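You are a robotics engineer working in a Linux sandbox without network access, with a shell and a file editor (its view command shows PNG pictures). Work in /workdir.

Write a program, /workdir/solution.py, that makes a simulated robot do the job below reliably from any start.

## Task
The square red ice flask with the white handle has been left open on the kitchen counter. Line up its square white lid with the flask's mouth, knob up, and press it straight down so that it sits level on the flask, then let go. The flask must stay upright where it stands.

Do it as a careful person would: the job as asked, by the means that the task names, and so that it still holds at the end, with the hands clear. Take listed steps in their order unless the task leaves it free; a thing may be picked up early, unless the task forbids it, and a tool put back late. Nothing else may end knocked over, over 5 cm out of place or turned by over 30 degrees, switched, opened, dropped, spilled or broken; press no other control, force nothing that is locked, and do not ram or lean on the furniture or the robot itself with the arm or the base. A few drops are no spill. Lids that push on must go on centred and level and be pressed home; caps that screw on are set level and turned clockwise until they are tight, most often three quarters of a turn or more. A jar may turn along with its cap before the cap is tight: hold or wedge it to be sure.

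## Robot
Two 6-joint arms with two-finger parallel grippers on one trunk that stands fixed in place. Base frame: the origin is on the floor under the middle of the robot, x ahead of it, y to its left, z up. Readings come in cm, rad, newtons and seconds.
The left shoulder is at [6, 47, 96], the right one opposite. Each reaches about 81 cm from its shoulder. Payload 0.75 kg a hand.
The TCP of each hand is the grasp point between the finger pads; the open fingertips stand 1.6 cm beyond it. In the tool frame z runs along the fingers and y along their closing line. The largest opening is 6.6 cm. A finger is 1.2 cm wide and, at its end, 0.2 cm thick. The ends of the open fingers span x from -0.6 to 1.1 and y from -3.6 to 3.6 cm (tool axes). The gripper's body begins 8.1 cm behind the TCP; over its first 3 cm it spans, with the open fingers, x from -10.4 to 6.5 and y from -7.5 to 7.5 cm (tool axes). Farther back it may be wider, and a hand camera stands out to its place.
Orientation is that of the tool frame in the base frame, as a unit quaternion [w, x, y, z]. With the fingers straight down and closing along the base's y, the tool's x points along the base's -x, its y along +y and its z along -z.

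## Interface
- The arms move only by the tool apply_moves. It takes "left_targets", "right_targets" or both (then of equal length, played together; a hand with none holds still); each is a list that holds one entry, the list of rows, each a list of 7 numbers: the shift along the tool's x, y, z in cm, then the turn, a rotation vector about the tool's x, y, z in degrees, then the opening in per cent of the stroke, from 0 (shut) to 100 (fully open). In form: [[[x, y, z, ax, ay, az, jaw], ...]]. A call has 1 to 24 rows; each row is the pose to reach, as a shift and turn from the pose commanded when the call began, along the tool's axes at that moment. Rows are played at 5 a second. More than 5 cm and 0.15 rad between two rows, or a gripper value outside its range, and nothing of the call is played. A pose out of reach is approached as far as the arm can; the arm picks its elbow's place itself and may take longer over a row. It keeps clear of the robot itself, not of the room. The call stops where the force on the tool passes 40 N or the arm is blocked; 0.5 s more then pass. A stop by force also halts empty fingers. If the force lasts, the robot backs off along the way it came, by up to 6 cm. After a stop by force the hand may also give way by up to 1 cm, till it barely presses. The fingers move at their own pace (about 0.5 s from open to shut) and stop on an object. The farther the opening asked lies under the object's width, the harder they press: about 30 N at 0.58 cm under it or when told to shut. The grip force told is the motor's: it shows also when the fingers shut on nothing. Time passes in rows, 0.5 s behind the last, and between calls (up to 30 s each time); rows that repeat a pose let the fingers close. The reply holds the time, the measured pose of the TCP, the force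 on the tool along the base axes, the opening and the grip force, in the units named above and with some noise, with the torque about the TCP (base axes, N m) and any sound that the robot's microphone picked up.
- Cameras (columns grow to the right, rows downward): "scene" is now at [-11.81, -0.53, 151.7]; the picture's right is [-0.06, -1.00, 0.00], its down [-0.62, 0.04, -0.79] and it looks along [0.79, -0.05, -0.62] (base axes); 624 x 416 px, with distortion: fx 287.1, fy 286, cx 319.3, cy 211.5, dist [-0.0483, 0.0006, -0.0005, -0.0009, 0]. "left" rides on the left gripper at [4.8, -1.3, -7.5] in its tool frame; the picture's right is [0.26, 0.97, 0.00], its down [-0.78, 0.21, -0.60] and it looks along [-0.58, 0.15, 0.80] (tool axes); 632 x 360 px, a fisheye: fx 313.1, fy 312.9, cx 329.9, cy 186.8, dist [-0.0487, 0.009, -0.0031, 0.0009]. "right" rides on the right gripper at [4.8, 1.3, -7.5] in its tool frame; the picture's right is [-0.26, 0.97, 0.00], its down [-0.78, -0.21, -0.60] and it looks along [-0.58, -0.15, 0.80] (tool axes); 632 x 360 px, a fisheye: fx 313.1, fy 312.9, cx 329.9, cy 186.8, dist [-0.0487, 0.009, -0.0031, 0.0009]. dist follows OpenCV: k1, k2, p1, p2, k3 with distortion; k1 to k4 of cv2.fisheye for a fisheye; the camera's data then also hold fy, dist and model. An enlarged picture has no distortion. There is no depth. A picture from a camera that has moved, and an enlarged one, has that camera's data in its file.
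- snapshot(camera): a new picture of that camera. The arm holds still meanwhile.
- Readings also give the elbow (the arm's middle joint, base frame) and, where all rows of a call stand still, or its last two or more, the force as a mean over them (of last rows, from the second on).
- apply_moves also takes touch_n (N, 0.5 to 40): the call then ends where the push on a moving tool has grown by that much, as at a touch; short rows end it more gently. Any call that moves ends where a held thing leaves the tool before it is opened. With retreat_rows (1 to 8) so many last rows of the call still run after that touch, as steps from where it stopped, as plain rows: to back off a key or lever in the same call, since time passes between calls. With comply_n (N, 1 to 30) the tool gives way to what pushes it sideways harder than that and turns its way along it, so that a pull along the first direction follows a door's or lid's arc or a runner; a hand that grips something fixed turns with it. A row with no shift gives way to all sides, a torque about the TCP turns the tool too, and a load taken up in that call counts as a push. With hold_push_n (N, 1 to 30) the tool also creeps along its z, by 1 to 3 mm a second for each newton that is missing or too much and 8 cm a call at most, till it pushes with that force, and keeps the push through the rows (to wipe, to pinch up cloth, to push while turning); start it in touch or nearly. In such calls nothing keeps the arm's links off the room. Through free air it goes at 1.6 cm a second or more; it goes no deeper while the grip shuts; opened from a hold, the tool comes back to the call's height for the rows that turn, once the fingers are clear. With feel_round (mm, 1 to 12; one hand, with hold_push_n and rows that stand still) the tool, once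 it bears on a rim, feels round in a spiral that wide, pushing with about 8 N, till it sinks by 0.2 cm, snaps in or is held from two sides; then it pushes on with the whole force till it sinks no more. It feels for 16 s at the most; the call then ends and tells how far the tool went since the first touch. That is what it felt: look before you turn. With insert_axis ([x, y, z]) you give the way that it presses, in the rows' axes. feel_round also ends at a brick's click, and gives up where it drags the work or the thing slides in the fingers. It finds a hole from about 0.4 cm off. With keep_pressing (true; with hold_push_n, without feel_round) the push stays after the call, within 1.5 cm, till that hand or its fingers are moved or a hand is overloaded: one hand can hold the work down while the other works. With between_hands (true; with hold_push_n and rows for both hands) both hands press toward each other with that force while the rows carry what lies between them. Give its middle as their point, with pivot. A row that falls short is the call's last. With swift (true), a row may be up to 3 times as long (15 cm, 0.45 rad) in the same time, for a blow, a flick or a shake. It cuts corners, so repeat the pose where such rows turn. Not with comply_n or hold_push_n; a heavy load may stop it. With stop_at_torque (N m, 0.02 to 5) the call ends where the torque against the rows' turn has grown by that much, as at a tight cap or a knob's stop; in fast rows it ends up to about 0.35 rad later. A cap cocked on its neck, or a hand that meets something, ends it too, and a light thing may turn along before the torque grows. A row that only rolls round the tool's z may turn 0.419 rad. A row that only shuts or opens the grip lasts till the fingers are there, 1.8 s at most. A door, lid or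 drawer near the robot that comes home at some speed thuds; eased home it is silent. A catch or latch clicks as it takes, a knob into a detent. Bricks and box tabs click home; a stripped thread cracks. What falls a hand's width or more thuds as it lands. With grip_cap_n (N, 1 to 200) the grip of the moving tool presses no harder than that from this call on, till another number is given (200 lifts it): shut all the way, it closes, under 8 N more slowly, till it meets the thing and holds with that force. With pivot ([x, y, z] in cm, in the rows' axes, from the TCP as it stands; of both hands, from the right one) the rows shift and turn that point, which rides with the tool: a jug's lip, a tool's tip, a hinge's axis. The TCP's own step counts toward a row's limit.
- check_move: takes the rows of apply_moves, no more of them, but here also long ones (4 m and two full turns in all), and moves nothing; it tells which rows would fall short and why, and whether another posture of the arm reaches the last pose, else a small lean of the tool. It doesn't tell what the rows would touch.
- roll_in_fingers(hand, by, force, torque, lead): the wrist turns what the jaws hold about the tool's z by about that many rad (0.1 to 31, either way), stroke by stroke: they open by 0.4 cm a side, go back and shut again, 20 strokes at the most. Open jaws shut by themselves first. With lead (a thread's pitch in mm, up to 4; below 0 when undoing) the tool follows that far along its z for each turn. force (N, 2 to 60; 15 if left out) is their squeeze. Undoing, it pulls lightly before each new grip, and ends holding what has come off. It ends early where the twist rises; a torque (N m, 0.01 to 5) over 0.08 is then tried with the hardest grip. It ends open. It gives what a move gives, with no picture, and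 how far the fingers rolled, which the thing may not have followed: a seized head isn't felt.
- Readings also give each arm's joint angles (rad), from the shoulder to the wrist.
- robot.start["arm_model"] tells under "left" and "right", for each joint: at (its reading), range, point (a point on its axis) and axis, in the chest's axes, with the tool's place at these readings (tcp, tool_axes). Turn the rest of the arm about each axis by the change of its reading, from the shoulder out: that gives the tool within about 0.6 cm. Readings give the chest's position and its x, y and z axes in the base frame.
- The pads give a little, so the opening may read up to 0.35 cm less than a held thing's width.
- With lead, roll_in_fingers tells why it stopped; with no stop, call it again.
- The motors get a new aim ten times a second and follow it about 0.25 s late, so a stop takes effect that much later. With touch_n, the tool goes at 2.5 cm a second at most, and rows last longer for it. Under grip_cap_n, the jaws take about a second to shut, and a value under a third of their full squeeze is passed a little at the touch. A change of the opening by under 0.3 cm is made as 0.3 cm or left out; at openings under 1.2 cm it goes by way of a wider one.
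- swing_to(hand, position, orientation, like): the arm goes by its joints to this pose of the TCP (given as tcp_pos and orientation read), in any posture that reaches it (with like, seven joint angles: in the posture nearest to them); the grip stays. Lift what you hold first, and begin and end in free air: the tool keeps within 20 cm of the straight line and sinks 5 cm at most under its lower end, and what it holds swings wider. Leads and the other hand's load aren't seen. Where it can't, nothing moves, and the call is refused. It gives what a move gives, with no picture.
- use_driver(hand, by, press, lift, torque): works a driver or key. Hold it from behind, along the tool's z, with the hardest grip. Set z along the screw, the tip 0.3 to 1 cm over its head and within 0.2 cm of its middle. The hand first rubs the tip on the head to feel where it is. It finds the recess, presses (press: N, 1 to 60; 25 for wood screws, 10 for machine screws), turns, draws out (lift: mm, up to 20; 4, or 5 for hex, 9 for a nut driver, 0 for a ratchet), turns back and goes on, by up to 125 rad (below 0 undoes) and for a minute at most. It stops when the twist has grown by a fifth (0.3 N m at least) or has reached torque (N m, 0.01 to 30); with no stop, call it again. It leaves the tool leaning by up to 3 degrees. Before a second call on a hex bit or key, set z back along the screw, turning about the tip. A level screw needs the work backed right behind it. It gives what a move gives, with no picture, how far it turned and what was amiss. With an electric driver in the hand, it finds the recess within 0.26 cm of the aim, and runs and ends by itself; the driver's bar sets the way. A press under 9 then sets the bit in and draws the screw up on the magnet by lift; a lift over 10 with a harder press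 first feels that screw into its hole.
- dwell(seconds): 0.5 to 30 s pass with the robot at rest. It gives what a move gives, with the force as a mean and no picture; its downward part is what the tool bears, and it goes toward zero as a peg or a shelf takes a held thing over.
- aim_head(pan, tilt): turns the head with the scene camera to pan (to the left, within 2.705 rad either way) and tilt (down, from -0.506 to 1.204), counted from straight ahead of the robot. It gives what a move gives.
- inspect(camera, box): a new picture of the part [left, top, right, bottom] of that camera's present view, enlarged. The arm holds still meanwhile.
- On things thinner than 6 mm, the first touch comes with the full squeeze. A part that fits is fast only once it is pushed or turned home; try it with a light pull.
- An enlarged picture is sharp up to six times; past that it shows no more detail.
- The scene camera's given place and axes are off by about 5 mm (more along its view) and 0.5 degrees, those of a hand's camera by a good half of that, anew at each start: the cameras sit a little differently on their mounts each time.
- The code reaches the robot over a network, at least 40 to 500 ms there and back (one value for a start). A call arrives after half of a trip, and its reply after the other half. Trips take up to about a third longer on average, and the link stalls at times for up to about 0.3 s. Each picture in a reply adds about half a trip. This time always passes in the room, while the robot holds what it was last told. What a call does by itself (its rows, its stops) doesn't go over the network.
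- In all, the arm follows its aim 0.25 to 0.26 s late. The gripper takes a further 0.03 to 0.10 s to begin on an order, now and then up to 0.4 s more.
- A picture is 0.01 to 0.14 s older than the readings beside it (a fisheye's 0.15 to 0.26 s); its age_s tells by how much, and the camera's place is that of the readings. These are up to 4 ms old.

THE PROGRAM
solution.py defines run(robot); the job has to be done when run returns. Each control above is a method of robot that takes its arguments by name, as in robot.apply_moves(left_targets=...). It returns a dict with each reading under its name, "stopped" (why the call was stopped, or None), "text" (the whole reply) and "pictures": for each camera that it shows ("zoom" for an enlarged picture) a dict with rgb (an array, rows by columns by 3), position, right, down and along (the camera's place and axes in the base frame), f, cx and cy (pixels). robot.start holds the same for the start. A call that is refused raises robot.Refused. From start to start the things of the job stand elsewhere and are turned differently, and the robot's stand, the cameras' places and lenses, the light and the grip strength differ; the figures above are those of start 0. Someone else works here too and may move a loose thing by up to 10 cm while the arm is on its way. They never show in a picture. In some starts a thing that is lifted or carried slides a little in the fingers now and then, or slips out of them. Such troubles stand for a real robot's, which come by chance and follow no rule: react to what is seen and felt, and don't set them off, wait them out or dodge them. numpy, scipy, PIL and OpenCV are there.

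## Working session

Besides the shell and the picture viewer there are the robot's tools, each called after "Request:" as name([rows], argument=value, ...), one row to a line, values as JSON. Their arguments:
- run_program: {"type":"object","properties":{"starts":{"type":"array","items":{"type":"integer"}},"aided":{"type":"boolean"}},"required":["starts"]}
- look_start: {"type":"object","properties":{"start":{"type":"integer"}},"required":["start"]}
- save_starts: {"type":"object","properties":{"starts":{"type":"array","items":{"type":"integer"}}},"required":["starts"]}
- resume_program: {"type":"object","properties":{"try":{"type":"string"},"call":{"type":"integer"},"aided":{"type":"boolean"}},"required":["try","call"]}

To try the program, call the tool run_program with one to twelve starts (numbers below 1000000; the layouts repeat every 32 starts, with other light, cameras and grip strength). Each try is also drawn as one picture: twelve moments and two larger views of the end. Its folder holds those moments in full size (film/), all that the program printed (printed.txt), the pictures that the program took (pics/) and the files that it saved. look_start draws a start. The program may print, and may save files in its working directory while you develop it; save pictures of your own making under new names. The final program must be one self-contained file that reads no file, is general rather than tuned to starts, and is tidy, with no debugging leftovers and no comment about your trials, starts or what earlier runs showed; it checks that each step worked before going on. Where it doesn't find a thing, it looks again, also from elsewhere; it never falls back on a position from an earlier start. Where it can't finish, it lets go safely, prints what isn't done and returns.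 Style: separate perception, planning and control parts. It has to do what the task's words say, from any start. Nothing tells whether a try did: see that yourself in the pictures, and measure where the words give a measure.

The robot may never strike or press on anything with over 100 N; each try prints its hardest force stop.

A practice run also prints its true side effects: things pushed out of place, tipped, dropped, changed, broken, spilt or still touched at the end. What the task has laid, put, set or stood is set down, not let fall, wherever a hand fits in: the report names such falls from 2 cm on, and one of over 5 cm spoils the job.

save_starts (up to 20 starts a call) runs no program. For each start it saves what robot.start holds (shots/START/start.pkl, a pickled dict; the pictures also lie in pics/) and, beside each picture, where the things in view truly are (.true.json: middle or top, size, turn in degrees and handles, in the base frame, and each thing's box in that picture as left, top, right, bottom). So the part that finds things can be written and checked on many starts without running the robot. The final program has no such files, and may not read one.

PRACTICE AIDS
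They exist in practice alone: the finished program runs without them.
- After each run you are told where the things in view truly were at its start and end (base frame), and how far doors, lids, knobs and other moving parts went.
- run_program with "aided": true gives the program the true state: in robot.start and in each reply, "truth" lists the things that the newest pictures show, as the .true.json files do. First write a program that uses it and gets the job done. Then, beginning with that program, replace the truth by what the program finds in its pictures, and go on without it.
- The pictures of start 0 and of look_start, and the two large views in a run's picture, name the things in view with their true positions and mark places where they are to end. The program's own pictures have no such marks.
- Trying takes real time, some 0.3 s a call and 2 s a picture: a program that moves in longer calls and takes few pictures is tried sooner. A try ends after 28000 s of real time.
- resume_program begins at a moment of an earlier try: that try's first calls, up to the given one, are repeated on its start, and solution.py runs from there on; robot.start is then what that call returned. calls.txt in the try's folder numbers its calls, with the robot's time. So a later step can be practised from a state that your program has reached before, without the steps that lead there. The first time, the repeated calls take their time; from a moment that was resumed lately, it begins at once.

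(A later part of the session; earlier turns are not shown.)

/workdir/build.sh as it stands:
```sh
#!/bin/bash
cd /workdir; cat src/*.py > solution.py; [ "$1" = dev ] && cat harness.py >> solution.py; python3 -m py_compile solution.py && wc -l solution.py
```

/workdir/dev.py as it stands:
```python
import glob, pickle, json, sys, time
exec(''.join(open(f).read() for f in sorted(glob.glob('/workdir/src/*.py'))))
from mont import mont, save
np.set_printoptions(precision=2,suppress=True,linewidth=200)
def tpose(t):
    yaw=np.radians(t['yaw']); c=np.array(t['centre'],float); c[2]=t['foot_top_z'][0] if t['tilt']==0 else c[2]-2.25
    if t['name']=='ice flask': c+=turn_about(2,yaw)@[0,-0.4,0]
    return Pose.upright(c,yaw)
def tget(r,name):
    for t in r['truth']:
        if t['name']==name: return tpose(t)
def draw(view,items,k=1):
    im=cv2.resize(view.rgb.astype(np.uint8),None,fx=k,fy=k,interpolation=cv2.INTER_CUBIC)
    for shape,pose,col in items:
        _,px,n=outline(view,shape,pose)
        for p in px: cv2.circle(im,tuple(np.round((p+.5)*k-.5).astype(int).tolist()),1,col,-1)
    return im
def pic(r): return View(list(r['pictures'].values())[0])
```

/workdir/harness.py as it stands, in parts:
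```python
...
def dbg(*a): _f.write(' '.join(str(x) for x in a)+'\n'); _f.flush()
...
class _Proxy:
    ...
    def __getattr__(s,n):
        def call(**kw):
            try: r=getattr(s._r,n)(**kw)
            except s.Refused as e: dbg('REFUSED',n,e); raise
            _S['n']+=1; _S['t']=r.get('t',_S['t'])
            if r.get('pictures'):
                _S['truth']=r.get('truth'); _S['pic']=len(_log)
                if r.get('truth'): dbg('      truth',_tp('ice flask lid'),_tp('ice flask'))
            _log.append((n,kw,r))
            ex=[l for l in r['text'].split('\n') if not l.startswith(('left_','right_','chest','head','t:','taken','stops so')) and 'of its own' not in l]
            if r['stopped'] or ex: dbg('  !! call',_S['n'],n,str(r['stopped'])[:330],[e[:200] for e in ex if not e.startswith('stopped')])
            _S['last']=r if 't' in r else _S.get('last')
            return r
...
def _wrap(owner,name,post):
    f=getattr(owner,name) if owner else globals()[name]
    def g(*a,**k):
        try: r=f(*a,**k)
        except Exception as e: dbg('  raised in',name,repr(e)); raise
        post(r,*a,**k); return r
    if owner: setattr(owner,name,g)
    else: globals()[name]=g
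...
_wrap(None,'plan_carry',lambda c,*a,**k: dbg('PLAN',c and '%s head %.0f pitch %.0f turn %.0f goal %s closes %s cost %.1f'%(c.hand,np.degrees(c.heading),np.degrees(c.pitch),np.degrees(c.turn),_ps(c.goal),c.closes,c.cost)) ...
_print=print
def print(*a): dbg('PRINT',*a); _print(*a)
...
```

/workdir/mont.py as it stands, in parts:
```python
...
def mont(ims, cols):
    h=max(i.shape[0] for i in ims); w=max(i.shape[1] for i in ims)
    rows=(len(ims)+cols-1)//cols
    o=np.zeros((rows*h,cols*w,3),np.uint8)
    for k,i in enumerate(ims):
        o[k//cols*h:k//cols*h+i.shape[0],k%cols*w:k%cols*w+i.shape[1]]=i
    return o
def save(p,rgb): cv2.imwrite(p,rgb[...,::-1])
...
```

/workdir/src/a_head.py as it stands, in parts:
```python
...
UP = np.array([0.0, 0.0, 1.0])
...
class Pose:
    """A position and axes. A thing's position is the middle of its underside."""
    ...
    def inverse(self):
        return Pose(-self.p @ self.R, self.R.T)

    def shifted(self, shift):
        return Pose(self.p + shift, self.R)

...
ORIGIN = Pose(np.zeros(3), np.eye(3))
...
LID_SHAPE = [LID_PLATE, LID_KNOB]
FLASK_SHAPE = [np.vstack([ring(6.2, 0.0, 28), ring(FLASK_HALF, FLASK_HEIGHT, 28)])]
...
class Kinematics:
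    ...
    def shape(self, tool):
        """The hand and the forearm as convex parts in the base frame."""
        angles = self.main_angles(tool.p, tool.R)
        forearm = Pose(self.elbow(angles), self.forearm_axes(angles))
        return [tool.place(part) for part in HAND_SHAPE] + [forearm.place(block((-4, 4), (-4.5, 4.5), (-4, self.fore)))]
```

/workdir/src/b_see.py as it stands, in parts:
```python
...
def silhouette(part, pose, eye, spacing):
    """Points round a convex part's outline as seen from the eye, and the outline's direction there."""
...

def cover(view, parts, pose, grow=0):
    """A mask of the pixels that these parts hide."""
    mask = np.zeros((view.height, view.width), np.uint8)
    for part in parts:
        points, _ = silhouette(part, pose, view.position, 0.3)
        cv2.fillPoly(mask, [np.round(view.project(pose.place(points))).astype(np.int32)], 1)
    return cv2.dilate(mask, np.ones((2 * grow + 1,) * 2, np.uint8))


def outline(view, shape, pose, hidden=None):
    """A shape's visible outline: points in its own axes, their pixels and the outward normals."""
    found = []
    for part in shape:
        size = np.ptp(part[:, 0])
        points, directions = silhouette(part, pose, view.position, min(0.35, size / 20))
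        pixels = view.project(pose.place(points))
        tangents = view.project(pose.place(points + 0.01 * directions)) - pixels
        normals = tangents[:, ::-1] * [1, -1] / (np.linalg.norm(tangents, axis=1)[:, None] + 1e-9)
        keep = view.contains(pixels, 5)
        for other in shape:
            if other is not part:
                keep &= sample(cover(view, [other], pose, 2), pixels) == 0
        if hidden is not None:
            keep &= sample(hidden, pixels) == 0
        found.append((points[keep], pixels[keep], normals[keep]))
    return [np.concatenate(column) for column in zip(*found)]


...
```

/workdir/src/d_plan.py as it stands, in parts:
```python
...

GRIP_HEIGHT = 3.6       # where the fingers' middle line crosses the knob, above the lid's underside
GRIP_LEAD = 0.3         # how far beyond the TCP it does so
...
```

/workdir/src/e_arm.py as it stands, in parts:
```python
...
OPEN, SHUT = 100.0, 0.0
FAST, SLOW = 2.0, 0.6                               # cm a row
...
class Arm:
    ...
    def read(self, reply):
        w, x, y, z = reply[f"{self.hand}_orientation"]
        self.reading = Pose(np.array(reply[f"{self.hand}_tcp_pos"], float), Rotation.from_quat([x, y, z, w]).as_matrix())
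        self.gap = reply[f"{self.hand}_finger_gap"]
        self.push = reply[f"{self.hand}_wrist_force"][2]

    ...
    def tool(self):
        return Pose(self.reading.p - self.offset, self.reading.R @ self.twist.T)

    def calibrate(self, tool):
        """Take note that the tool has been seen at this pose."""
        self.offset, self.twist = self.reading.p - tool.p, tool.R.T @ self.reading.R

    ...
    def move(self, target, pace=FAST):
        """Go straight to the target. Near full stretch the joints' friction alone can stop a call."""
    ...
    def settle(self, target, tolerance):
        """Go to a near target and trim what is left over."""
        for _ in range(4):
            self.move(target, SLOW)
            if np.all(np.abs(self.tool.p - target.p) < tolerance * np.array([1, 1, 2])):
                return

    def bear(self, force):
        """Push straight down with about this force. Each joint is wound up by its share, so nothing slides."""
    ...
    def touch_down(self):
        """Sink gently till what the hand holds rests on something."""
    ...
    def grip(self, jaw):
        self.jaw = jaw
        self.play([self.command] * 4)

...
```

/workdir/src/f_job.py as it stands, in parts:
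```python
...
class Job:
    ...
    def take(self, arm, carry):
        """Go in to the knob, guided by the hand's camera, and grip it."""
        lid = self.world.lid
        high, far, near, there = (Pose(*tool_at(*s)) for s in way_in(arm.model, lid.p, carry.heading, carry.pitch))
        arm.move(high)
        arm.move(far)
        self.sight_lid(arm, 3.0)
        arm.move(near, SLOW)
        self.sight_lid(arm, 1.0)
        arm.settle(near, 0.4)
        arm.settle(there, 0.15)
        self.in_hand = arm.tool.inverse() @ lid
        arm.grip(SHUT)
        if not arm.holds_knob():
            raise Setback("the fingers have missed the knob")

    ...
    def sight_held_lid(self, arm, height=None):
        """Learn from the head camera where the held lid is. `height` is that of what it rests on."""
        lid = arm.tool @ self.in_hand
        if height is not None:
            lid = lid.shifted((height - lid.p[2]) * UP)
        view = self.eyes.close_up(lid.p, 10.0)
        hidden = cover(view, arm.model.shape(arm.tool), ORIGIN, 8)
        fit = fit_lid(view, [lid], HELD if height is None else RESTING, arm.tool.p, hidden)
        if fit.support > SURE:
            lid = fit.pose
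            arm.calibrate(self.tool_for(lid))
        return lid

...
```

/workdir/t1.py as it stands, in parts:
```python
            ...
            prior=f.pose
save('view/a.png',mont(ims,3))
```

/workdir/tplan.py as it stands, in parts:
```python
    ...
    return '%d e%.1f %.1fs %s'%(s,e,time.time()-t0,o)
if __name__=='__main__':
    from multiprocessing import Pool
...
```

```bash
cd /workdir && cut -c1-200 runs/011_start6/dbg.txt; echo; grep -v "^      truth" runs/011_start1/dbg.txt | cut -c1-170
```

```text
      truth (array([55.9,  0.7, 85. ]), 79.0, 0) (array([ 58.87, -22.19,  85.  ]), 43.0, 0)
      truth (array([55.9,  0.7, 85. ]), 79.0, 0) (array([ 58.87, -22.19,  85.  ]), 43.0, 0)
    fit flask pic 4 sup 0.98 [ 58.6  -21.68  84.6 ] yaw 42.7 tilt 0.1 d [ 2.73 -1.12 -0.4 ]
      truth (array([55.9,  0.7, 85. ]), 79.0, 0) (array([ 58.87, -22.19,  85.  ]), 43.0, 0)
    fit lid pic 5 sup 0.99 [55.59  1.27 84.67] yaw -11.5 tilt 0.2 d [ 1.29 -0.23 -0.33]
SURVEY edge 49.3 flask [ 58.6  -21.68  84.6 ] yaw 42.7 tilt 0.1 lid [55.59  1.27 84.67] yaw -11.5 tilt 0.2 misfit [23.19 35.87  0.17]
PLAN right head 30 pitch 35 turn -36 goal [ 58.59 -21.72  99.6 ] yaw -47.3 tilt 0.0 closes True cost 0.8
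  !! call 7 apply_moves None ["right joints allow a turn about the tool's z of: [2.443, -3.491]"]
  !! call 8 apply_moves None ["right joints allow a turn about the tool's z of: [2.443, -3.491]"]
  move #8 t16 r p[ 44.17  -5.55 107.  ] wr 49.7 F[-10.8, -15.4, -6.1] gap 6.60 miss [-0.01 -0.17  0.19] [ 0.2 -0.4  0.2]
  !! call 9 apply_moves None ["right joints allow a turn about the tool's z of: [2.269, -3.665]"]
  move #9 t19 r p[49.26 -2.5  93.8 ] wr 50.3 F[-12.1, -14.5, 0.7] gap 6.60 miss [-0.1  -0.14 -0.68] [-0.9  0.6  0.3]
      truth (array([55.9,  0.7, 85. ]), 79.0, 0) (array([ 58.87, -22.19,  85.  ]), 43.0, 0)
    fit lid pic 9 sup 1.00 [56.25 -0.29 83.91] yaw -11.0 tilt 4.7 d [ 0.66 -1.56 -0.75]
    calib [ 0.56 -0.8  -0.62] [ 2.9  1.8 -3.5]
  !! call 11 apply_moves None ["right joints allow a turn about the tool's z of: [1.92, -4.014]"]
  move #11 t23 r p[53.61  0.2  90.72] wr 52.2 F[-12.4, -16.2, 4.8] gap 6.60 miss [-0.05  0.05  0.08] [ 0.1  0.1 -0.1]
      truth (array([55.9,  0.7, 85. ]), 79.0, 0) (array([ 58.87, -22.19,  85.  ]), 43.0, 0)
    fit lid pic 11 sup 0.77 [56.6   0.16 84.32] yaw -11.3 tilt 5.0 d [0.37 0.21 0.31]
    calib [ 0.77 -0.66 -0.37] [ 2.9  0.1 -4.2]
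  !! call 13 apply_moves None ["right joints allow a turn about the tool's z of: [1.92, -4.189]"]
  move #13 t25 r p[53.76  0.1  90.52] wr 52.0 F[2.5, 5.3, 4.8] gap 6.60 miss [ 0.11 -0.04 -0.12] [ 0.3  0.1 -0.3]
  !! call 14 apply_moves None ["right joints allow a turn about the tool's z of: [1.92, -4.014]"]
  move #14 t27 r p[55.45  1.24 89.18] wr 53.7 F[-13.6, -13.6, 7.8] gap 6.60 miss [0.07 0.09 0.74] [ 0.5 -0.7 -0.1]
  !! call 15 apply_moves None ["right joints allow a turn about the tool's z of: [1.92, -4.014]"]
  move #15 t29 r p[55.57  1.3  89.08] wr 53.8 F[-8.8, -7.9, 9.4] gap 6.60 miss [0.19 0.15 0.64] [ 1.  -0.3  0.1]
  !! call 16 apply_moves None ["right joints allow a turn about the tool's z of: [1.92, -4.014]"]
  move #16 t30 r p[55.57  1.28 89.09] wr 53.8 F[-2.1, -4.3, 11.3] gap 6.60 miss [0.19 0.13 0.65] [ 1.  -0.4 -0.2]
  !! call 17 apply_moves None ["right joints allow a turn about the tool's z of: [1.92, -4.014]"]
  move #17 t32 r p[55.46  1.36 89.12] wr 53.8 F[-2.0, -3.5, 13.4] gap 6.60 miss [0.08 0.21 0.68] [ 0.8 -0.2 -0.1]
  !! call 18 apply_moves None ["right joints allow a turn about the tool's z of: [1.92, -4.014]"]
  grip 0.0 #18 t34 r p[55.48  1.29 89.09] wr 53.9 F[-2.8, -5.5, 13.2] gap 2.68
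  !! call 19 apply_moves None ["right joints allow a turn about the tool's z of: [2.094, -4.014]"]
  move #19 t36 r p[55.17  1.01 90.31] wr 53.9 F[-1.0, -1.9, -9.6] gap 2.67 miss [-0.21 -0.14 -1.13] [-1.4  0.3  0.2]
  !! call 20 apply_moves None ["right joints allow a turn about the tool's z of: [2.443, -3.665]"]
  move #20 t39 r p[ 55.87  -2.83 106.53] wr 56.0 F[-0.4, -1.5, -9.8] gap 2.67 miss [-0.03  0.11  0.16] [ 0.1 -0.2  0.3]
  !! call 21 apply_moves None ["right joints allow a turn about the tool's z of: [1.92, -4.014]"]
  move #21 t43 r p[ 58.21 -21.64 106.7 ] wr 50.8 F[18.5, 13.7, 1.1] gap 2.67 miss [-0.13  0.06  0.33] [ 0.2  0.1 -0.1]
      truth (array([ 58.7 , -22.3 , 102.15]), 43.0, 2) (array([ 58.87, -22.19,  85.  ]), 43.0, 0)
    fit lid pic 21 sup 1.00 [ 58.06 -21.75 101.98] yaw -47.2 tilt 1.9 d [-0.14  0.07 -0.27]
    calib [ 0.83 -0.77 -0.1 ] [ 2.7 -0.9 -3.6]
  !! call 23 apply_moves None ["right joints allow a turn about the tool's z of: [1.745, -4.189]"]
  move #23 t45 r p[ 58.56 -21.78 105.24] wr 50.1 F[2.8, 3.5, 5.7] gap 2.67 miss [ 0.02 -0.22 -0.11] [ 0.1  0.4 -0.1]
  !! call 24 apply_moves None ["right joints allow a turn about the tool's z of: [1.745, -4.189]"]
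  move #24 t46 r p[ 58.58 -21.71 105.09] wr 50.0 F[-5.2, -5.8, 0.0] gap 2.67 miss [ 0.04 -0.15 -0.26] [-0.2  0.  -0.3]
  !! call 25 apply_moves None ["right joints allow a turn about the tool's z of: [1.745, -4.189]"]
  move #25 t48 r p[ 58.55 -21.63 105.06] wr 50.0 F[6.1, 4.6, -5.2] gap 2.67 miss [ 0.01 -0.07 -0.29] [-0.2  0.  -0.2]
  !! call 26 apply_moves None ["right joints allow a turn about the tool's z of: [1.745, -4.189]"]
  move #26 t49 r p[ 58.51 -21.51 105.19] wr 50.1 F[-0.1, 0.1, -8.9] gap 2.67 miss [-0.03  0.05 -0.16] [-0.2  0.1  0.1]
      truth (array([ 59.1 , -22.2 , 100.95]), 43.0, 0) (array([ 58.87, -22.19,  85.  ]), 43.0, 0)
    fit lid pic 26 sup 1.00 [ 58.61 -21.68 100.67] yaw -47.3 tilt 0.5 d [ 0.06  0.01 -0.07]
    calib [ 0.74 -0.76 -0.03] [ 2.8 -1.2 -3.8]
  !! call 28 apply_moves None ["right joints allow a turn about the tool's z of: [1.745, -4.189]"]
  move #28 t52 r p[ 58.58 -21.55 104.34] wr 49.6 F[-0.4, -1.5, 3.6] gap 2.67 miss [0.03 0.   0.09] [0.  0.2 0.1]
  !! call 29 apply_moves None ["right joints allow a turn about the tool's z of: [1.745, -4.189]"]
  bear 4.0 #29 t54 r p[ 58.59 -21.57 104.35] wr 49.7 F[2.0, 0.3, 9.5] gap 2.67 True
      truth (array([ 59.1, -22.3, 100. ]), 43.0, 0) (array([ 58.87, -22.19,  85.  ]), 43.0, 0)
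    fit lid pic 29 sup 1.00 [ 58.77 -21.76  99.6 ] yaw -47.0 tilt 0.3 d [ 0.14 -0.03  0.  ]
    calib [ 0.61 -0.7   0.26] [ 3.3 -1.2 -3.9]
  !! call 31 apply_moves None ["right joints allow a turn about the tool's z of: [1.745, -4.189]"]
  bear 12.0 #31 t57 r p[ 58.73 -21.65 104.09] wr 49.6 F[0.4, -1.1, 17.3] gap 2.67 True
  !! call 32 apply_moves None ["right joints allow a turn about the tool's z of: [1.745, -4.189]"]
  bear 26.0 #32 t59 r p[ 58.75 -21.68 104.12] wr 49.5 F[5.1, 6.2, 35.8] gap 2.67 True
  !! call 33 apply_moves None ["right joints allow a turn about the tool's z of: [1.745, -4.189]"]
  bear -4.0 #33 t61 r p[ 58.75 -21.58 104.08] wr 49.5 F[-7.7, -6.0, -4.4] gap 2.67 True
  !! call 34 apply_moves None ["right joints allow a turn about the tool's z of: [1.745, -4.189]"]
  grip 100.0 #34 t63 r p[ 58.77 -21.6  104.1 ] wr 49.6 F[-3.0, -1.9, -0.7] gap 6.57
  !! call 35 apply_moves None ["right joints allow a turn about the tool's z of: [1.745, -4.189]"]
  move #35 t65 r p[ 57.05 -21.5  106.29] wr 49.2 F[17.4, 12.1, 1.6] gap 6.57 miss [ 0.27 -0.07 -0.01] [ 0.3 -0.4 -0.3]
  !! call 36 apply_moves None ["right joints allow a turn about the tool's z of: [2.094, -3.84]"]
  move #36 t67 r p[ 51.72 -21.16 110.45] wr 50.8 F[1.2, -1.6, -10.0] gap 6.57 miss [-0.11 -0.14  0.31] [-0.2 -0.3  0.2]
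  !! call 37 apply_moves None ["right joints allow a turn about the tool's z of: [1.92, -4.014]"]
  move #37 t69 r p[ 45.78 -20.54 112.28] wr 48.8 F[14.7, 13.3, 6.4] gap 6.57 miss [-0.07 -0.02  0.14] [0.3 0.1 0.5]
  !! call 38 apply_moves None ["right joints allow a turn about the tool's z of: [3.142, -2.793]"]
  move #38 t73 r p[ 37.74 -49.4  112.68] wr 40.0 F[12.6, 0.5, 6.0] gap 6.57 miss [-0.26 -0.04  0.68] [-0.7 -1.5 -0.5]
      truth (array([ 59.2, -22. , 100. ]), 43.0, 0) (array([ 58.87, -22.19,  85.  ]), 43.0, 0)
      truth (array([ 59.2, -22. , 100. ]), 43.0, 0) (array([ 58.87, -22.19,  85.  ]), 43.0, 0)
    fit lid pic 39 sup 0.83 [ 58.89 -21.53  99.62] yaw 43.0 tilt 0.1 d [1.09 0.47 0.03]
    fit flask pic 39 sup 0.96 [ 58.6  -21.67  84.6 ] yaw 42.6 tilt 0.1 d [ 2.67 -1.33  0.  ]
SURVEY edge 49.3 flask [ 58.6  -21.67  84.6 ] yaw 42.6 tilt 0.1 lid [ 58.89 -21.53  99.62] yaw 43.0 tilt 0.1 misfit [0.34 0.46 0.12]
PRINT The lid is pressed onto the flask.
END t 72.7 calls 40

    fit flask pic 4 sup 0.96 [ 60.21 -13.74  85.46] yaw 16.2 tilt 0.4 d [-0.23  0.25  0.46]
    fit lid pic 5 sup 0.97 [58.58 10.3  85.66] yaw 81.8 tilt 0.4 d [-0.72  0.3   0.66]
SURVEY edge 49.8 flask [ 60.21 -13.74  85.46] yaw 16.2 tilt 0.4 lid [58.58 10.3  85.66] yaw 81.8 tilt 0.4 misfit [24.18 24.38  0.37]
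PLAN left head -57 pitch 45 turn 39 goal [55.3   5.   85.46] yaw 121.2 tilt 0.0 closes False cost 0.3
  !! call 7 apply_moves None ["left joints allow a turn about the tool's z of: [2.094, -3.84]"]
  move #7 t12 l p[ 51.23  21.38 106.92] wr 47.0 F[-13.4, 5.2, -5.4] gap 6.61 miss [-0.14  0.02  0.11] [-0.2 -0.5  0.3]
  !! call 8 apply_moves None ["left joints allow a turn about the tool's z of: [1.92, -4.014]"]
  move #8 t14 l p[54.31 16.29 94.88] wr 47.0 F[-12.8, 6.3, 1.4] gap 6.61 miss [-0.34 -0.05 -0.59] [ 0.2  1.1 -0.4]
    fit lid pic 8 sup 0.46 [58.8  10.36 86.54] yaw 79.4 tilt 2.6 d [0.22 0.07 0.88]
PRINT Trying again: the lid isn't where it was.
  !! call 10 apply_moves None ["left joints allow a turn about the tool's z of: [1.92, -4.014]"]
  move #10 t15 l p[53.33 17.92 97.01] wr 46.0 F[15.9, -7.3, -3.2] gap 6.61 miss [ 0.08 -0.07 -0.07] [-0.5 -0.2  0.1]
  !! call 11 apply_moves None ["left joints allow a turn about the tool's z of: [1.92, -4.014]"]
  move #11 t17 l p[ 50.47  22.24 100.93] wr 43.9 F[14.1, -6.5, -2.1] gap 6.61 miss [-0.14  0.01  0.05] [ 0.1  0.1 -0.4]
  !! call 12 apply_moves None ["left joints allow a turn about the tool's z of: [1.92, -4.014]"]
  move #12 t18 l p[ 47.28  27.32 107.13] wr 43.0 F[15.5, -4.7, 1.0] gap 6.61 miss [-0.17 -0.01  0.31] [ 0.2 -0.7 -0.2]
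  !! call 13 apply_moves None ["left joints allow a turn about the tool's z of: [2.967, -3.142]"]
  move #13 t22 l p[ 37.75  49.17 112.63] wr 39.9 F[3.0, -0.3, -7.4] gap 6.61 miss [-0.25 -0.17  0.63] [-0.4 -1.4  0. ]
    fit flask pic 14 sup 0.96 [ 60.21 -13.73  85.46] yaw 16.2 tilt 0.4 d [-0.23  0.25  0.  ]
    fit lid pic 15 sup 0.89 [60.48  4.79 85.63] yaw -10.1 tilt 0.3 d [-0.32 -0.71  0.63]
SURVEY edge 49.8 flask [ 60.21 -13.73  85.46] yaw 16.2 tilt 0.4 lid [60.48  4.79 85.63] yaw -10.1 tilt 0.3 misfit [18.63 26.27  0.35]
PLAN left head -52 pitch 40 turn 41 goal [55.3   5.   85.46] yaw 31.3 tilt 0.0 closes False cost 0.3
  !! call 17 apply_moves None ["left joints allow a turn about the tool's z of: [2.443, -3.491]"]
  move #17 t29 l p[ 52.15  15.55 106.62] wr 49.4 F[-13.6, 6.5, -3.9] gap 6.61 miss [-0.15  0.38 -0.19] [0.5 0.5 0.6]
  !! call 18 apply_moves None ["left joints allow a turn about the tool's z of: [2.269, -3.665]"]
  move #18 t31 l p[55.89 10.52 95.11] wr 50.5 F[-14.3, 9.6, 1.1] gap 6.61 miss [-0.12  0.06 -0.33] [ 0.7  0.7 -0.4]
    fit lid pic 18 sup 0.84 [61.91  4.05 85.3 ] yaw -11.5 tilt 3.1 d [ 1.43 -0.74 -0.32]
    calib [ 1.03 -0.66 -0.61] [-1.  -1.7  2.9]
  !! call 20 apply_moves None ["left joints allow a turn about the tool's z of: [2.094, -3.84]"]
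  move #20 t34 l p[58.98  6.41 91.74] wr 53.2 F[-15.4, 10.1, 3.4] gap 6.61 miss [-0.12 -0.13  0.12] [-0.5 -0.1 -0.1]
    fit lid pic 20 sup 0.73 [62.17  4.24 85.41] yaw -12.1 tilt 3.3 d [0.35 0.09 0.31]
    calib [ 1.42 -0.56 -0.31] [-0.3 -1.5  3.7]
  !! call 22 apply_moves None ["left joints allow a turn about the tool's z of: [2.094, -3.84]"]
  move #22 t36 l p[59.23  6.49 91.69] wr 53.8 F[-16.0, 8.5, 1.9] gap 6.61 miss [ 0.14 -0.05  0.07] [-0.3 -0.5  0.3]
  !! call 23 apply_moves None ["left joints allow a turn about the tool's z of: [2.269, -3.84]"]
  move #23 t37 l p[60.44  4.92 89.76] wr 55.4 F[-18.3, 11.2, 3.7] gap 6.61 miss [ 0.11 -0.05  0.34] [-0.3 -0.5 -0. ]
  !! call 24 apply_moves None ["left joints allow a turn about the tool's z of: [2.269, -3.84]"]
  move #24 t38 l p[60.44  4.88 89.74] wr 55.5 F[-17.7, 11.8, 4.4] gap 6.61 miss [ 0.11 -0.09  0.32] [-0.3  0.   0.3]
  !! call 25 apply_moves None ["left joints allow a turn about the tool's z of: [2.269, -3.84]"]
  move #25 t39 l p[60.34  4.78 89.7 ] wr 55.5 F[8.7, -5.1, 8.7] gap 6.61 miss [ 0.01 -0.19  0.28] [-0.4  0.  -0.1]
  !! call 26 apply_moves None ["left joints allow a turn about the tool's z of: [2.269, -3.84]"]
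  move #26 t40 l p[60.38  4.83 89.68] wr 55.5 F[14.3, -9.7, 9.9] gap 6.61 miss [ 0.05 -0.14  0.26] [-0.6 -0.1 -0.1]
  !! call 27 apply_moves None ["left joints allow a turn about the tool's z of: [2.269, -3.84]"]
  grip 0.0 #27 t42 l p[60.32  4.83 89.72] wr 55.4 F[8.0, -4.2, 8.4] gap 2.46
  !! call 28 apply_moves None ["left joints allow a turn about the tool's z of: [2.269, -3.84]"]
  move #28 t43 l p[60.26  5.18 91.22] wr 55.7 F[0.7, -0.8, -10.8] gap 2.46 miss [-0.07  0.21 -1.2 ] [ 1.2  0.3 -0.4]
  !! call 29 apply_moves None ["left joints allow a turn about the tool's z of: [3.491, -2.618]"]
  move #29 t46 l p[57.69  5.08 92.2 ] wr 53.3 F[15.5, -12.7, -6.2] gap 2.46 miss [ 0.    0.07 -0.13] [-0.   0.6  0. ]
  !! call 30 apply_moves None ["left joints allow a turn about the tool's z of: [4.189, -1.745]"]
  move #30 t48 l p[54.96  4.86 92.26] wr 53.6 F[-12.1, 15.9, 1.4] gap 2.46 miss [-0.11 -0.18  0.01] [-0.1 -0.4 -0.3]
    fit lid pic 30 sup 0.98 [55.43  4.84 88.28] yaw 32.1 tilt 1.0 d [ 0.37 -0.07  0.07]
    calib [ 1.12 -0.46 -0.38] [ 0.8 -0.5  3.8]
  !! call 32 apply_moves None ["left joints allow a turn about the tool's z of: [4.189, -1.745]"]
  move #32 t50 l p[55.06  5.07 89.64] wr 52.9 F[2.2, -3.5, 6.2] gap 2.46 miss [-0.12  0.1  -0.07] [0.3 0.2 0.4]
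  !! call 33 apply_moves None ["left joints allow a turn about the tool's z of: [4.189, -1.745]"]
  bear 4.0 #33 t52 l p[55.07  5.07 89.6 ] wr 52.9 F[-2.6, 2.7, 9.5] gap 2.46 True
  !! call 34 apply_moves None ["left joints allow a turn about the tool's z of: [4.189, -1.745]"]
  bear -4.0 #34 t54 l p[55.07  5.06 89.62] wr 53.0 F[-6.1, 9.3, 1.2] gap 2.46 True
  !! call 35 apply_moves None ["left joints allow a turn about the tool's z of: [4.189, -1.745]"]
  grip 100.0 #35 t55 l p[55.11  5.07 89.66] wr 53.0 F[-5.8, 7.3, 1.4] gap 6.61
  !! call 36 apply_moves None ["left joints allow a turn about the tool's z of: [4.189, -1.745]"]
  move #36 t56 l p[53.18  5.33 91.49] wr 51.7 F[14.2, -14.5, -5.2] gap 6.61 miss [ 0.04 -0.1  -0.37] [-0.   0.1 -0.2]
  !! call 37 apply_moves None ["left joints allow a turn about the tool's z of: [4.189, -1.92]"]
  move #37 t58 l p[48.39  6.48 95.86] wr 49.9 F[12.6, -15.2, -2.9] gap 6.61 miss [0.15 0.16 0.18] [-0.5 -0.5  0.2]
  !! call 38 apply_moves None ["left joints allow a turn about the tool's z of: [4.014, -2.094]"]
  move #38 t60 l p[ 42.26   7.43 106.83] wr 50.4 F[2.0, -1.3, -8.0] gap 6.61 miss [-0.08  0.04  0.02] [0.3 0.1 0.1]
  !! call 39 apply_moves None ["left joints allow a turn about the tool's z of: [2.793, -3.142]"]
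  move #39 t65 l p[ 37.66  49.38 112.24] wr 40.0 F[-8.8, -2.4, -8.0] gap 6.61 miss [-0.34  0.04  0.24] [ 0.7 -0.2  0.2]
    fit flask pic 40 sup 0.96 [ 60.21 -13.73  85.46] yaw 16.2 tilt 0.4 d [-0.23  0.25  0.  ]
    fit lid pic 41 sup 0.99 [55.06  4.73 85.68] yaw 31.6 tilt 0.3 d [ 0.26 -0.27  0.68]
SURVEY edge 49.8 flask [ 60.21 -13.73  85.46] yaw 16.2 tilt 0.4 lid [55.06  4.73 85.68] yaw 31.6 tilt 0.3 misfit [19.27 15.39  0.26]
PLAN right head 29 pitch 28 turn -15 goal [ 60.22 -13.83 100.46] yaw 16.2 tilt 0.0 closes True cost 1.0
  !! call 43 apply_moves None ["right joints allow a turn about the tool's z of: [2.269, -3.665]"]
  !! call 44 apply_moves None ["right joints allow a turn about the tool's z of: [2.269, -3.665]"]
  move #44 t73 r p[ 43.51  -1.64 107.03] wr 52.3 F[-9.6, -15.4, -5.9] gap 6.61 miss [ 0.06 -0.06  0.22] [ 0.4 -0.3 -0. ]
  !! call 45 apply_moves None ["right joints allow a turn about the tool's z of: [2.269, -3.665]"]
  move #45 t75 r p[48.62  1.03 95.19] wr 53.0 F[-11.0, -15.0, 0.2] gap 6.61 miss [-0.1  -0.26 -0.31] [-0.7  0.1  0. ]
    fit lid pic 45 sup 1.00 [56.25  4.33 84.62] yaw 28.7 tilt 1.7 d [ 1.19 -0.4  -1.07]
    calib [ 1.23 -0.18 -0.97] [1.  0.6 3. ]
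  !! call 47 apply_moves None ["right joints allow a turn about the tool's z of: [1.571, -4.538]"]
  move #47 t79 r p[53.02  3.54 91.02] wr 53.8 F[-10.7, -13.0, 6.2] gap 6.61 miss [-0.05 -0.1  -0.61] [-0.8  0.7 -0.2]
    fit lid pic 47 sup 0.69 [56.42  4.64 85.03] yaw 27.9 tilt 2.5 d [0.22 0.03 0.33]
    calib [ 1.3  -0.15 -0.69] [ 2.1 -0.8  3.7]
  !! call 49 apply_moves None ["right joints allow a turn about the tool's z of: [1.396, -4.538]"]
  move #49 t80 r p[53.14  3.92 91.62] wr 53.8 F[10.7, 10.3, -6.5] gap 6.61 miss [0.07 0.28 0.  ] [ 0.7 -0.1  0.5]
  !! call 50 apply_moves None ["right joints allow a turn about the tool's z of: [1.571, -4.538]"]
  move #50 t82 r p[54.79  4.58 89.66] wr 55.3 F[-11.3, -15.0, 5.5] gap 6.61 miss [-0.04 -0.02  0.24] [ 0.4 -0.4  0. ]
  !! call 51 apply_moves None ["right joints allow a turn about the tool's z of: [1.571, -4.538]"]
  grip 0.0 #51 t84 r p[54.91  4.54 89.67] wr 55.4 F[-9.4, -12.8, 7.4] gap 2.61
  !! call 52 apply_moves None ["right joints allow a turn about the tool's z of: [1.745, -4.363]"]
  move #52 t85 r p[54.74  4.54 91.3 ] wr 55.6 F[1.7, 1.0, -9.2] gap 2.61 miss [-0.09 -0.06 -1.12] [-1.   0.5  0.3]
  !! call 53 apply_moves None ["right joints allow a turn about the tool's z of: [1.92, -4.189]"]
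  move #53 t88 r p[ 54.89   4.41 107.11] wr 56.8 F[3.0, 1.1, -9.7] gap 2.61 miss [ 0.03 -0.02 -0.04] [ 0.3  0.2 -0.1]
  !! call 54 apply_moves None ["right joints allow a turn about the tool's z of: [1.92, -4.014]"]
  move #54 t92 r p[ 59.75 -13.98 107.5 ] wr 51.8 F[16.0, 13.4, -2.2] gap 2.61 miss [-0.21 -0.08  0.31] [-0.1 -0.1 -0. ]
    fit lid pic 54 sup 0.89 [ 59.96 -14.   103.5 ] yaw 16.3 tilt 0.4 d [-0.06 -0.07 -0.02]
    calib [ 1.37 -0.08 -0.67] [ 2.3 -0.7  3.8]
  !! call 56 apply_moves None ["right joints allow a turn about the tool's z of: [1.745, -4.189]"]
  move #56 t93 r p[ 59.85 -14.06 105.5 ] wr 51.4 F[2.1, 0.8, 5.3] gap 2.61 miss [-0.06 -0.17 -0.24] [-0.4  0.6 -0.3]
  !! call 57 apply_moves None ["right joints allow a turn about the tool's z of: [1.745, -4.189]"]
  move #57 t94 r p[ 59.9  -13.88 105.58] wr 51.3 F[1.6, 1.5, 6.2] gap 2.61 miss [-0.01  0.01 -0.16] [-0.3 -0.2  0.3]
    fit lid pic 57 sup 0.87 [ 60.2  -13.83 101.61] yaw 16.5 tilt 0.2 d [-0.02  0.02  0.  ]
    calib [ 1.4  -0.09 -0.68] [ 2.4 -0.6  3.6]
  !! call 59 apply_moves None ["right joints allow a turn about the tool's z of: [1.745, -4.189]"]
  move #59 t95 r p[ 59.77 -13.91 104.68] wr 51.0 F[2.1, 0.5, 5.5] gap 2.61 miss [-0.13 -0.03  0.04] [ 0.1  0.2 -0.2]
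  !! call 60 apply_moves None ["right joints allow a turn about the tool's z of: [1.745, -4.189]"]
  bear 4.0 #60 t97 r p[ 59.77 -13.93 104.65] wr 50.9 F[0.8, 0.1, 7.2] gap 2.61 True
    fit lid pic 60 sup 0.89 [ 60.34 -13.89 100.46] yaw 15.9 tilt 0.4 d [ 0.27 -0.03  0.  ]
    calib [ 1.13 -0.06 -0.47] [ 2.5 -0.7  3.6]
  !! call 62 apply_moves None ["right joints allow a turn about the tool's z of: [1.745, -4.189]"]
  bear 12.0 #62 t99 r p[ 60.05 -13.97 104.43] wr 50.9 F[4.9, 5.4, 18.3] gap 2.61 True
  !! call 63 apply_moves None ["right joints allow a turn about the tool's z of: [1.745, -4.189]"]
  bear 26.0 #63 t101 r p[ 60.08 -13.97 104.43] wr 50.9 F[9.3, 9.3, 33.3] gap 2.61 True
  !! call 64 apply_moves None ["right joints allow a turn about the tool's z of: [1.745, -4.189]"]
  bear -4.0 #64 t103 r p[ 60.05 -13.92 104.43] wr 50.8 F[-5.2, -2.3, -0.6] gap 2.61 True
  !! call 65 apply_moves None ["right joints allow a turn about the tool's z of: [1.745, -4.189]"]
  grip 100.0 #65 t104 r p[ 60.16 -14.01 104.55] wr 50.9 F[-4.3, -4.5, 0.7] gap 6.61
  !! call 66 apply_moves None ["right joints allow a turn about the tool's z of: [1.745, -4.189]"]
  move #66 t105 r p[ 58.27 -14.44 106.58] wr 50.0 F[15.7, 12.0, -2.1] gap 6.61 miss [ 0.06  0.03 -0.17] [ 0.1 -0.   0. ]
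  !! call 67 apply_moves None ["right joints allow a turn about the tool's z of: [2.269, -3.665]"]
  move #67 t107 r p[ 53.41 -15.58 110.7 ] wr 53.0 F[2.0, 0.9, -6.8] gap 6.61 miss [0.01 0.02 0.07] [-0.2 -0.2  0.3]
  !! call 68 apply_moves None ["right joints allow a turn about the tool's z of: [2.269, -3.84]"]
  move #68 t108 r p[ 47.39 -16.94 112.81] wr 49.9 F[13.1, 11.4, 4.6] gap 6.61 miss [-0.17  0.04  0.18] [0.2 0.4 0.1]
  !! call 69 apply_moves None ["right joints allow a turn about the tool's z of: [2.967, -2.967]"]
  move #69 t112 r p[ 37.67 -49.26 112.53] wr 39.9 F[10.5, 0.8, 3.5] gap 6.61 miss [-0.33  0.1   0.53] [-0.3 -1.1 -0.4]
    fit lid pic 70 sup 0.83 [ 60.37 -13.65 100.48] yaw 16.3 tilt 0.2 d [ 0.57 -1.15  0.02]
    fit flask pic 70 sup 0.95 [ 60.2  -13.72  85.46] yaw 16.2 tilt 0.4 d [-0.24  0.21 -0.  ]
SURVEY edge 49.8 flask [ 60.2  -13.72  85.46] yaw 16.2 tilt 0.4 lid [ 60.37 -13.65 100.48] yaw 16.3 tilt 0.2 misfit [0.23 0.18 0.25]
PRINT The lid is pressed onto the flask.
END t 112.4 calls 71
```

View /workdir/runs/011_start1/film.png

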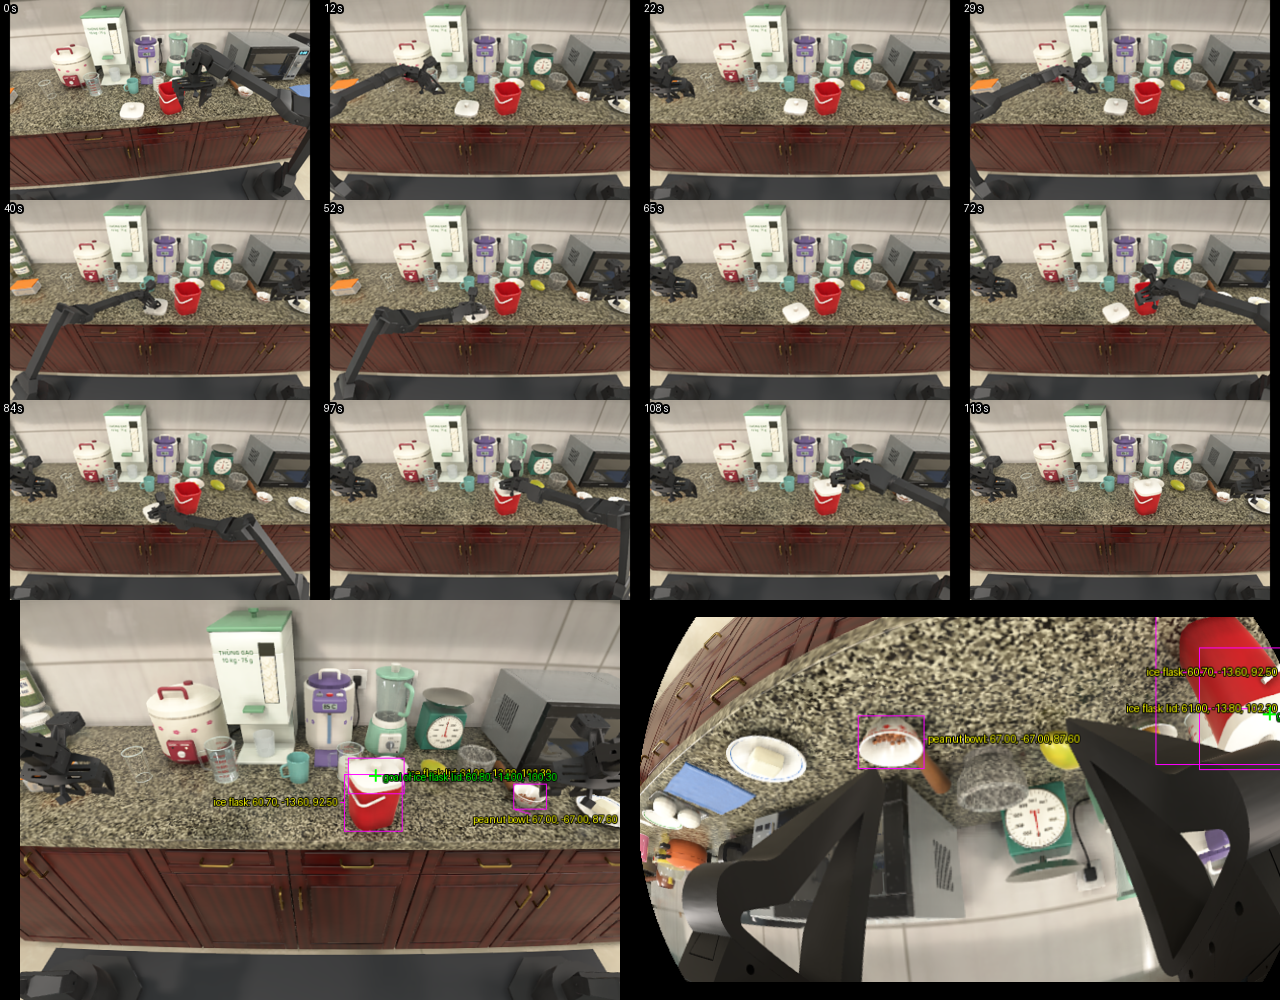

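```bash
cd /workdir && sed -i "s/ if not l.startswith(('left_','right_','chest','head','t:','taken','stops so'))/ if not l.startswith(('left_','right_','chest','head','t:','taken','stops so')) and 'joints allow' not in l/" harness.py && cat > vf.py <<'E'
# vf.py cols run:pic run:pic ...  -> view/a.png with fits drawn
from dev import *
def load(run):
    return pickle.load(open(glob.glob(f'/workdir/runs/{run}/log.pkl')[0],'rb'))
def drawfit(run,k):
    log,fits=load(run); v=pic(log[k][2]); im=v.rgb.astype(np.uint8).copy(); txt=f'{run}:{k}'
    for f in fits:
        if f['pic']!=k: continue
        sh=LID_SHAPE if f['kind']=='lid' else FLASK_SHAPE; txt+=' %.2f'%f['support']
        hid=None if f['hidden'] is None else np.unpackbits(f['hidden'])[:v.height*v.width].reshape(v.height,v.width)
        if hid is not None and f['kind']=='lid':
            cv2.drawContours(im,cv2.findContours(hid,cv2.RETR_LIST,cv2.CHAIN_APPROX_NONE)[0],-1,(0,255,0),1)
        for pose,col in ((Pose(*f['prior']),(0,0,255)),(Pose(*f['pose']),(255,0,0) if f['kind']=='lid' else (255,255,0))):
            if col==(0,0,255) and f['kind']!='lid': continue
            for p in outline(v,sh,pose,hid)[1]: cv2.circle(im,tuple(np.round(p).astype(int).tolist()),1,col,-1)
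    cv2.putText(im,txt,(5,im.shape[0]-8),0,0.6,(255,255,0),2); return im
if __name__=='__main__':
    save('view/a.png',mont([drawfit(a.split(':')[0],int(a.split(':')[1])) for a in sys.argv[2:]],int(sys.argv[1])))
E
python3 vf.py 3 011_start6:11 011_start1:20 011_start1:47 011_start1:8 011_start1:57 011_start1:70
```

```text
(no output)
```

View /workdir/view/a.png

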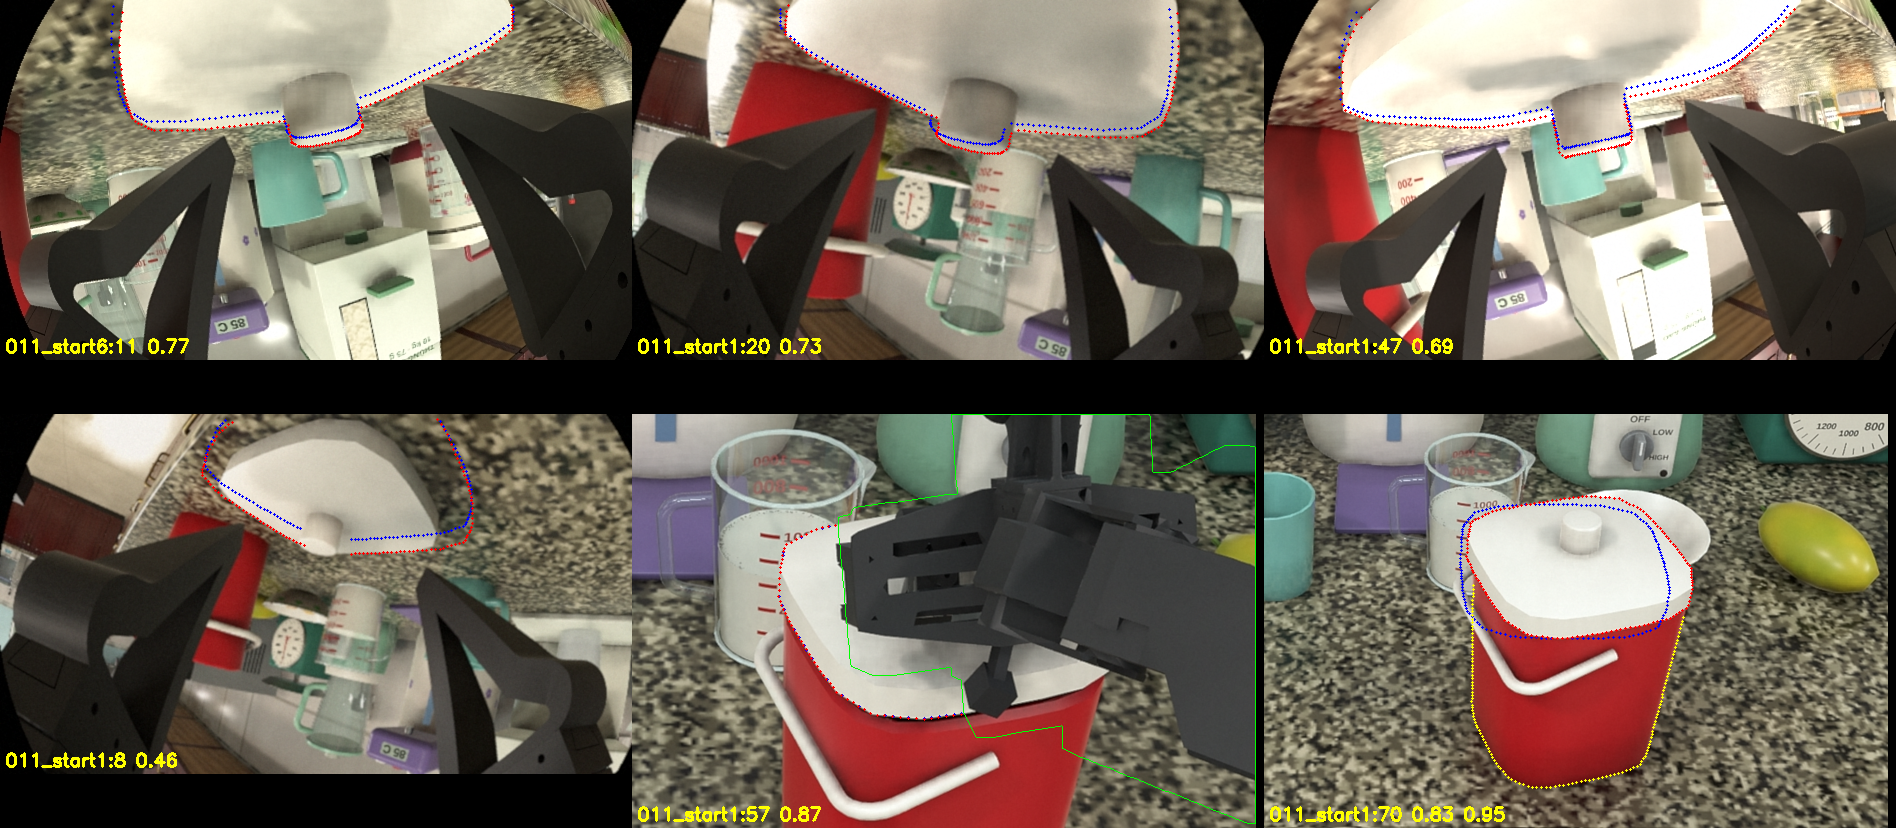

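```bash
cd /workdir && python3 - <<'E'
s=open('src/b_see.py').read()
s=s.replace('''        size = np.ptp(part[:, 0])
        points, directions = silhouette(part, pose, view.position, min(0.35, size / 20))
''','''        points, directions = silhouette(part, pose, view.position, 0.25)
''')
s=s.replace('''    return cv2.dilate(mask, np.ones((2 * grow + 1,) * 2, np.uint8))
''','''    return cv2.dilate(mask, square(grow))


def arm_mask(view, parts):
    """A mask of the dark grey areas about where the arm's parts are expected."""
    smooth = cv2.blur(view.rgb, (3, 3))
    dark = (smooth.max(2) < 0.5 * np.percentile(smooth.min(2), 98)) & (np.ptp(smooth, axis=2) < 25)
    solid = cv2.morphologyEx(dark.astype(np.uint8), cv2.MORPH_OPEN, square(4))
    return cv2.dilate(solid & cover(view, parts, ORIGIN, 12), square(7))
''')
s=s.replace('''def cover(view''','''def square(radius):
    return np.ones((2 * radius + 1,) * 2, np.uint8)


def cover(view''')
open('src/b_see.py','w').write(s)
s=open('src/f_job.py').read()
s=s.replace("hidden = cover(view, arm.model.shape(arm.tool), ORIGIN, 8)","hidden = arm_mask(view, arm.model.shape(arm.tool))")
s=s.replace('''        arm.settle(there, 0.15)
        self.in_hand = arm.tool.inverse() @ lid
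        arm.grip(SHUT)
''','''        arm.move(there.shifted(0.4 * UP), SLOW)
        arm.touch_down()
        arm.calibrate(arm.tool.shifted((there.p[2] - arm.tool.p[2]) * UP))
        self.in_hand = arm.tool.inverse() @ lid
        arm.bear(-2.0)
        arm.grip(SHUT)
''')
open('src/f_job.py','w').write(s)
s=open('src/d_plan.py').read()
s=s.replace("GRIP_HEIGHT = 3.6 ","GRIP_HEIGHT = 3.4 ")
open('src/d_plan.py','w').write(s)
s=open('harness.py').read()
s=s.replace("_print=print","""def _peek(r,a,*x,**k):
    if _S['truth'] and PEEK and 103<a.tool.p[2]<106.5: a.robot.snapshot(camera='scene')
def _hand(r,a,j):
    if _S['truth'] and PEEK and j==SHUT: a.robot.snapshot(camera=a.hand); dbg('   handpic',_S['pic'])
PEEK=True
_wrap(Arm,'bear',_peek); _wrap(Arm,'grip',_peek); _wrap(Arm,'grip',_hand)
_print=print""")
open('harness.py','w').write(s)
E
./build.sh dev
```

```text
1133 solution.py
```

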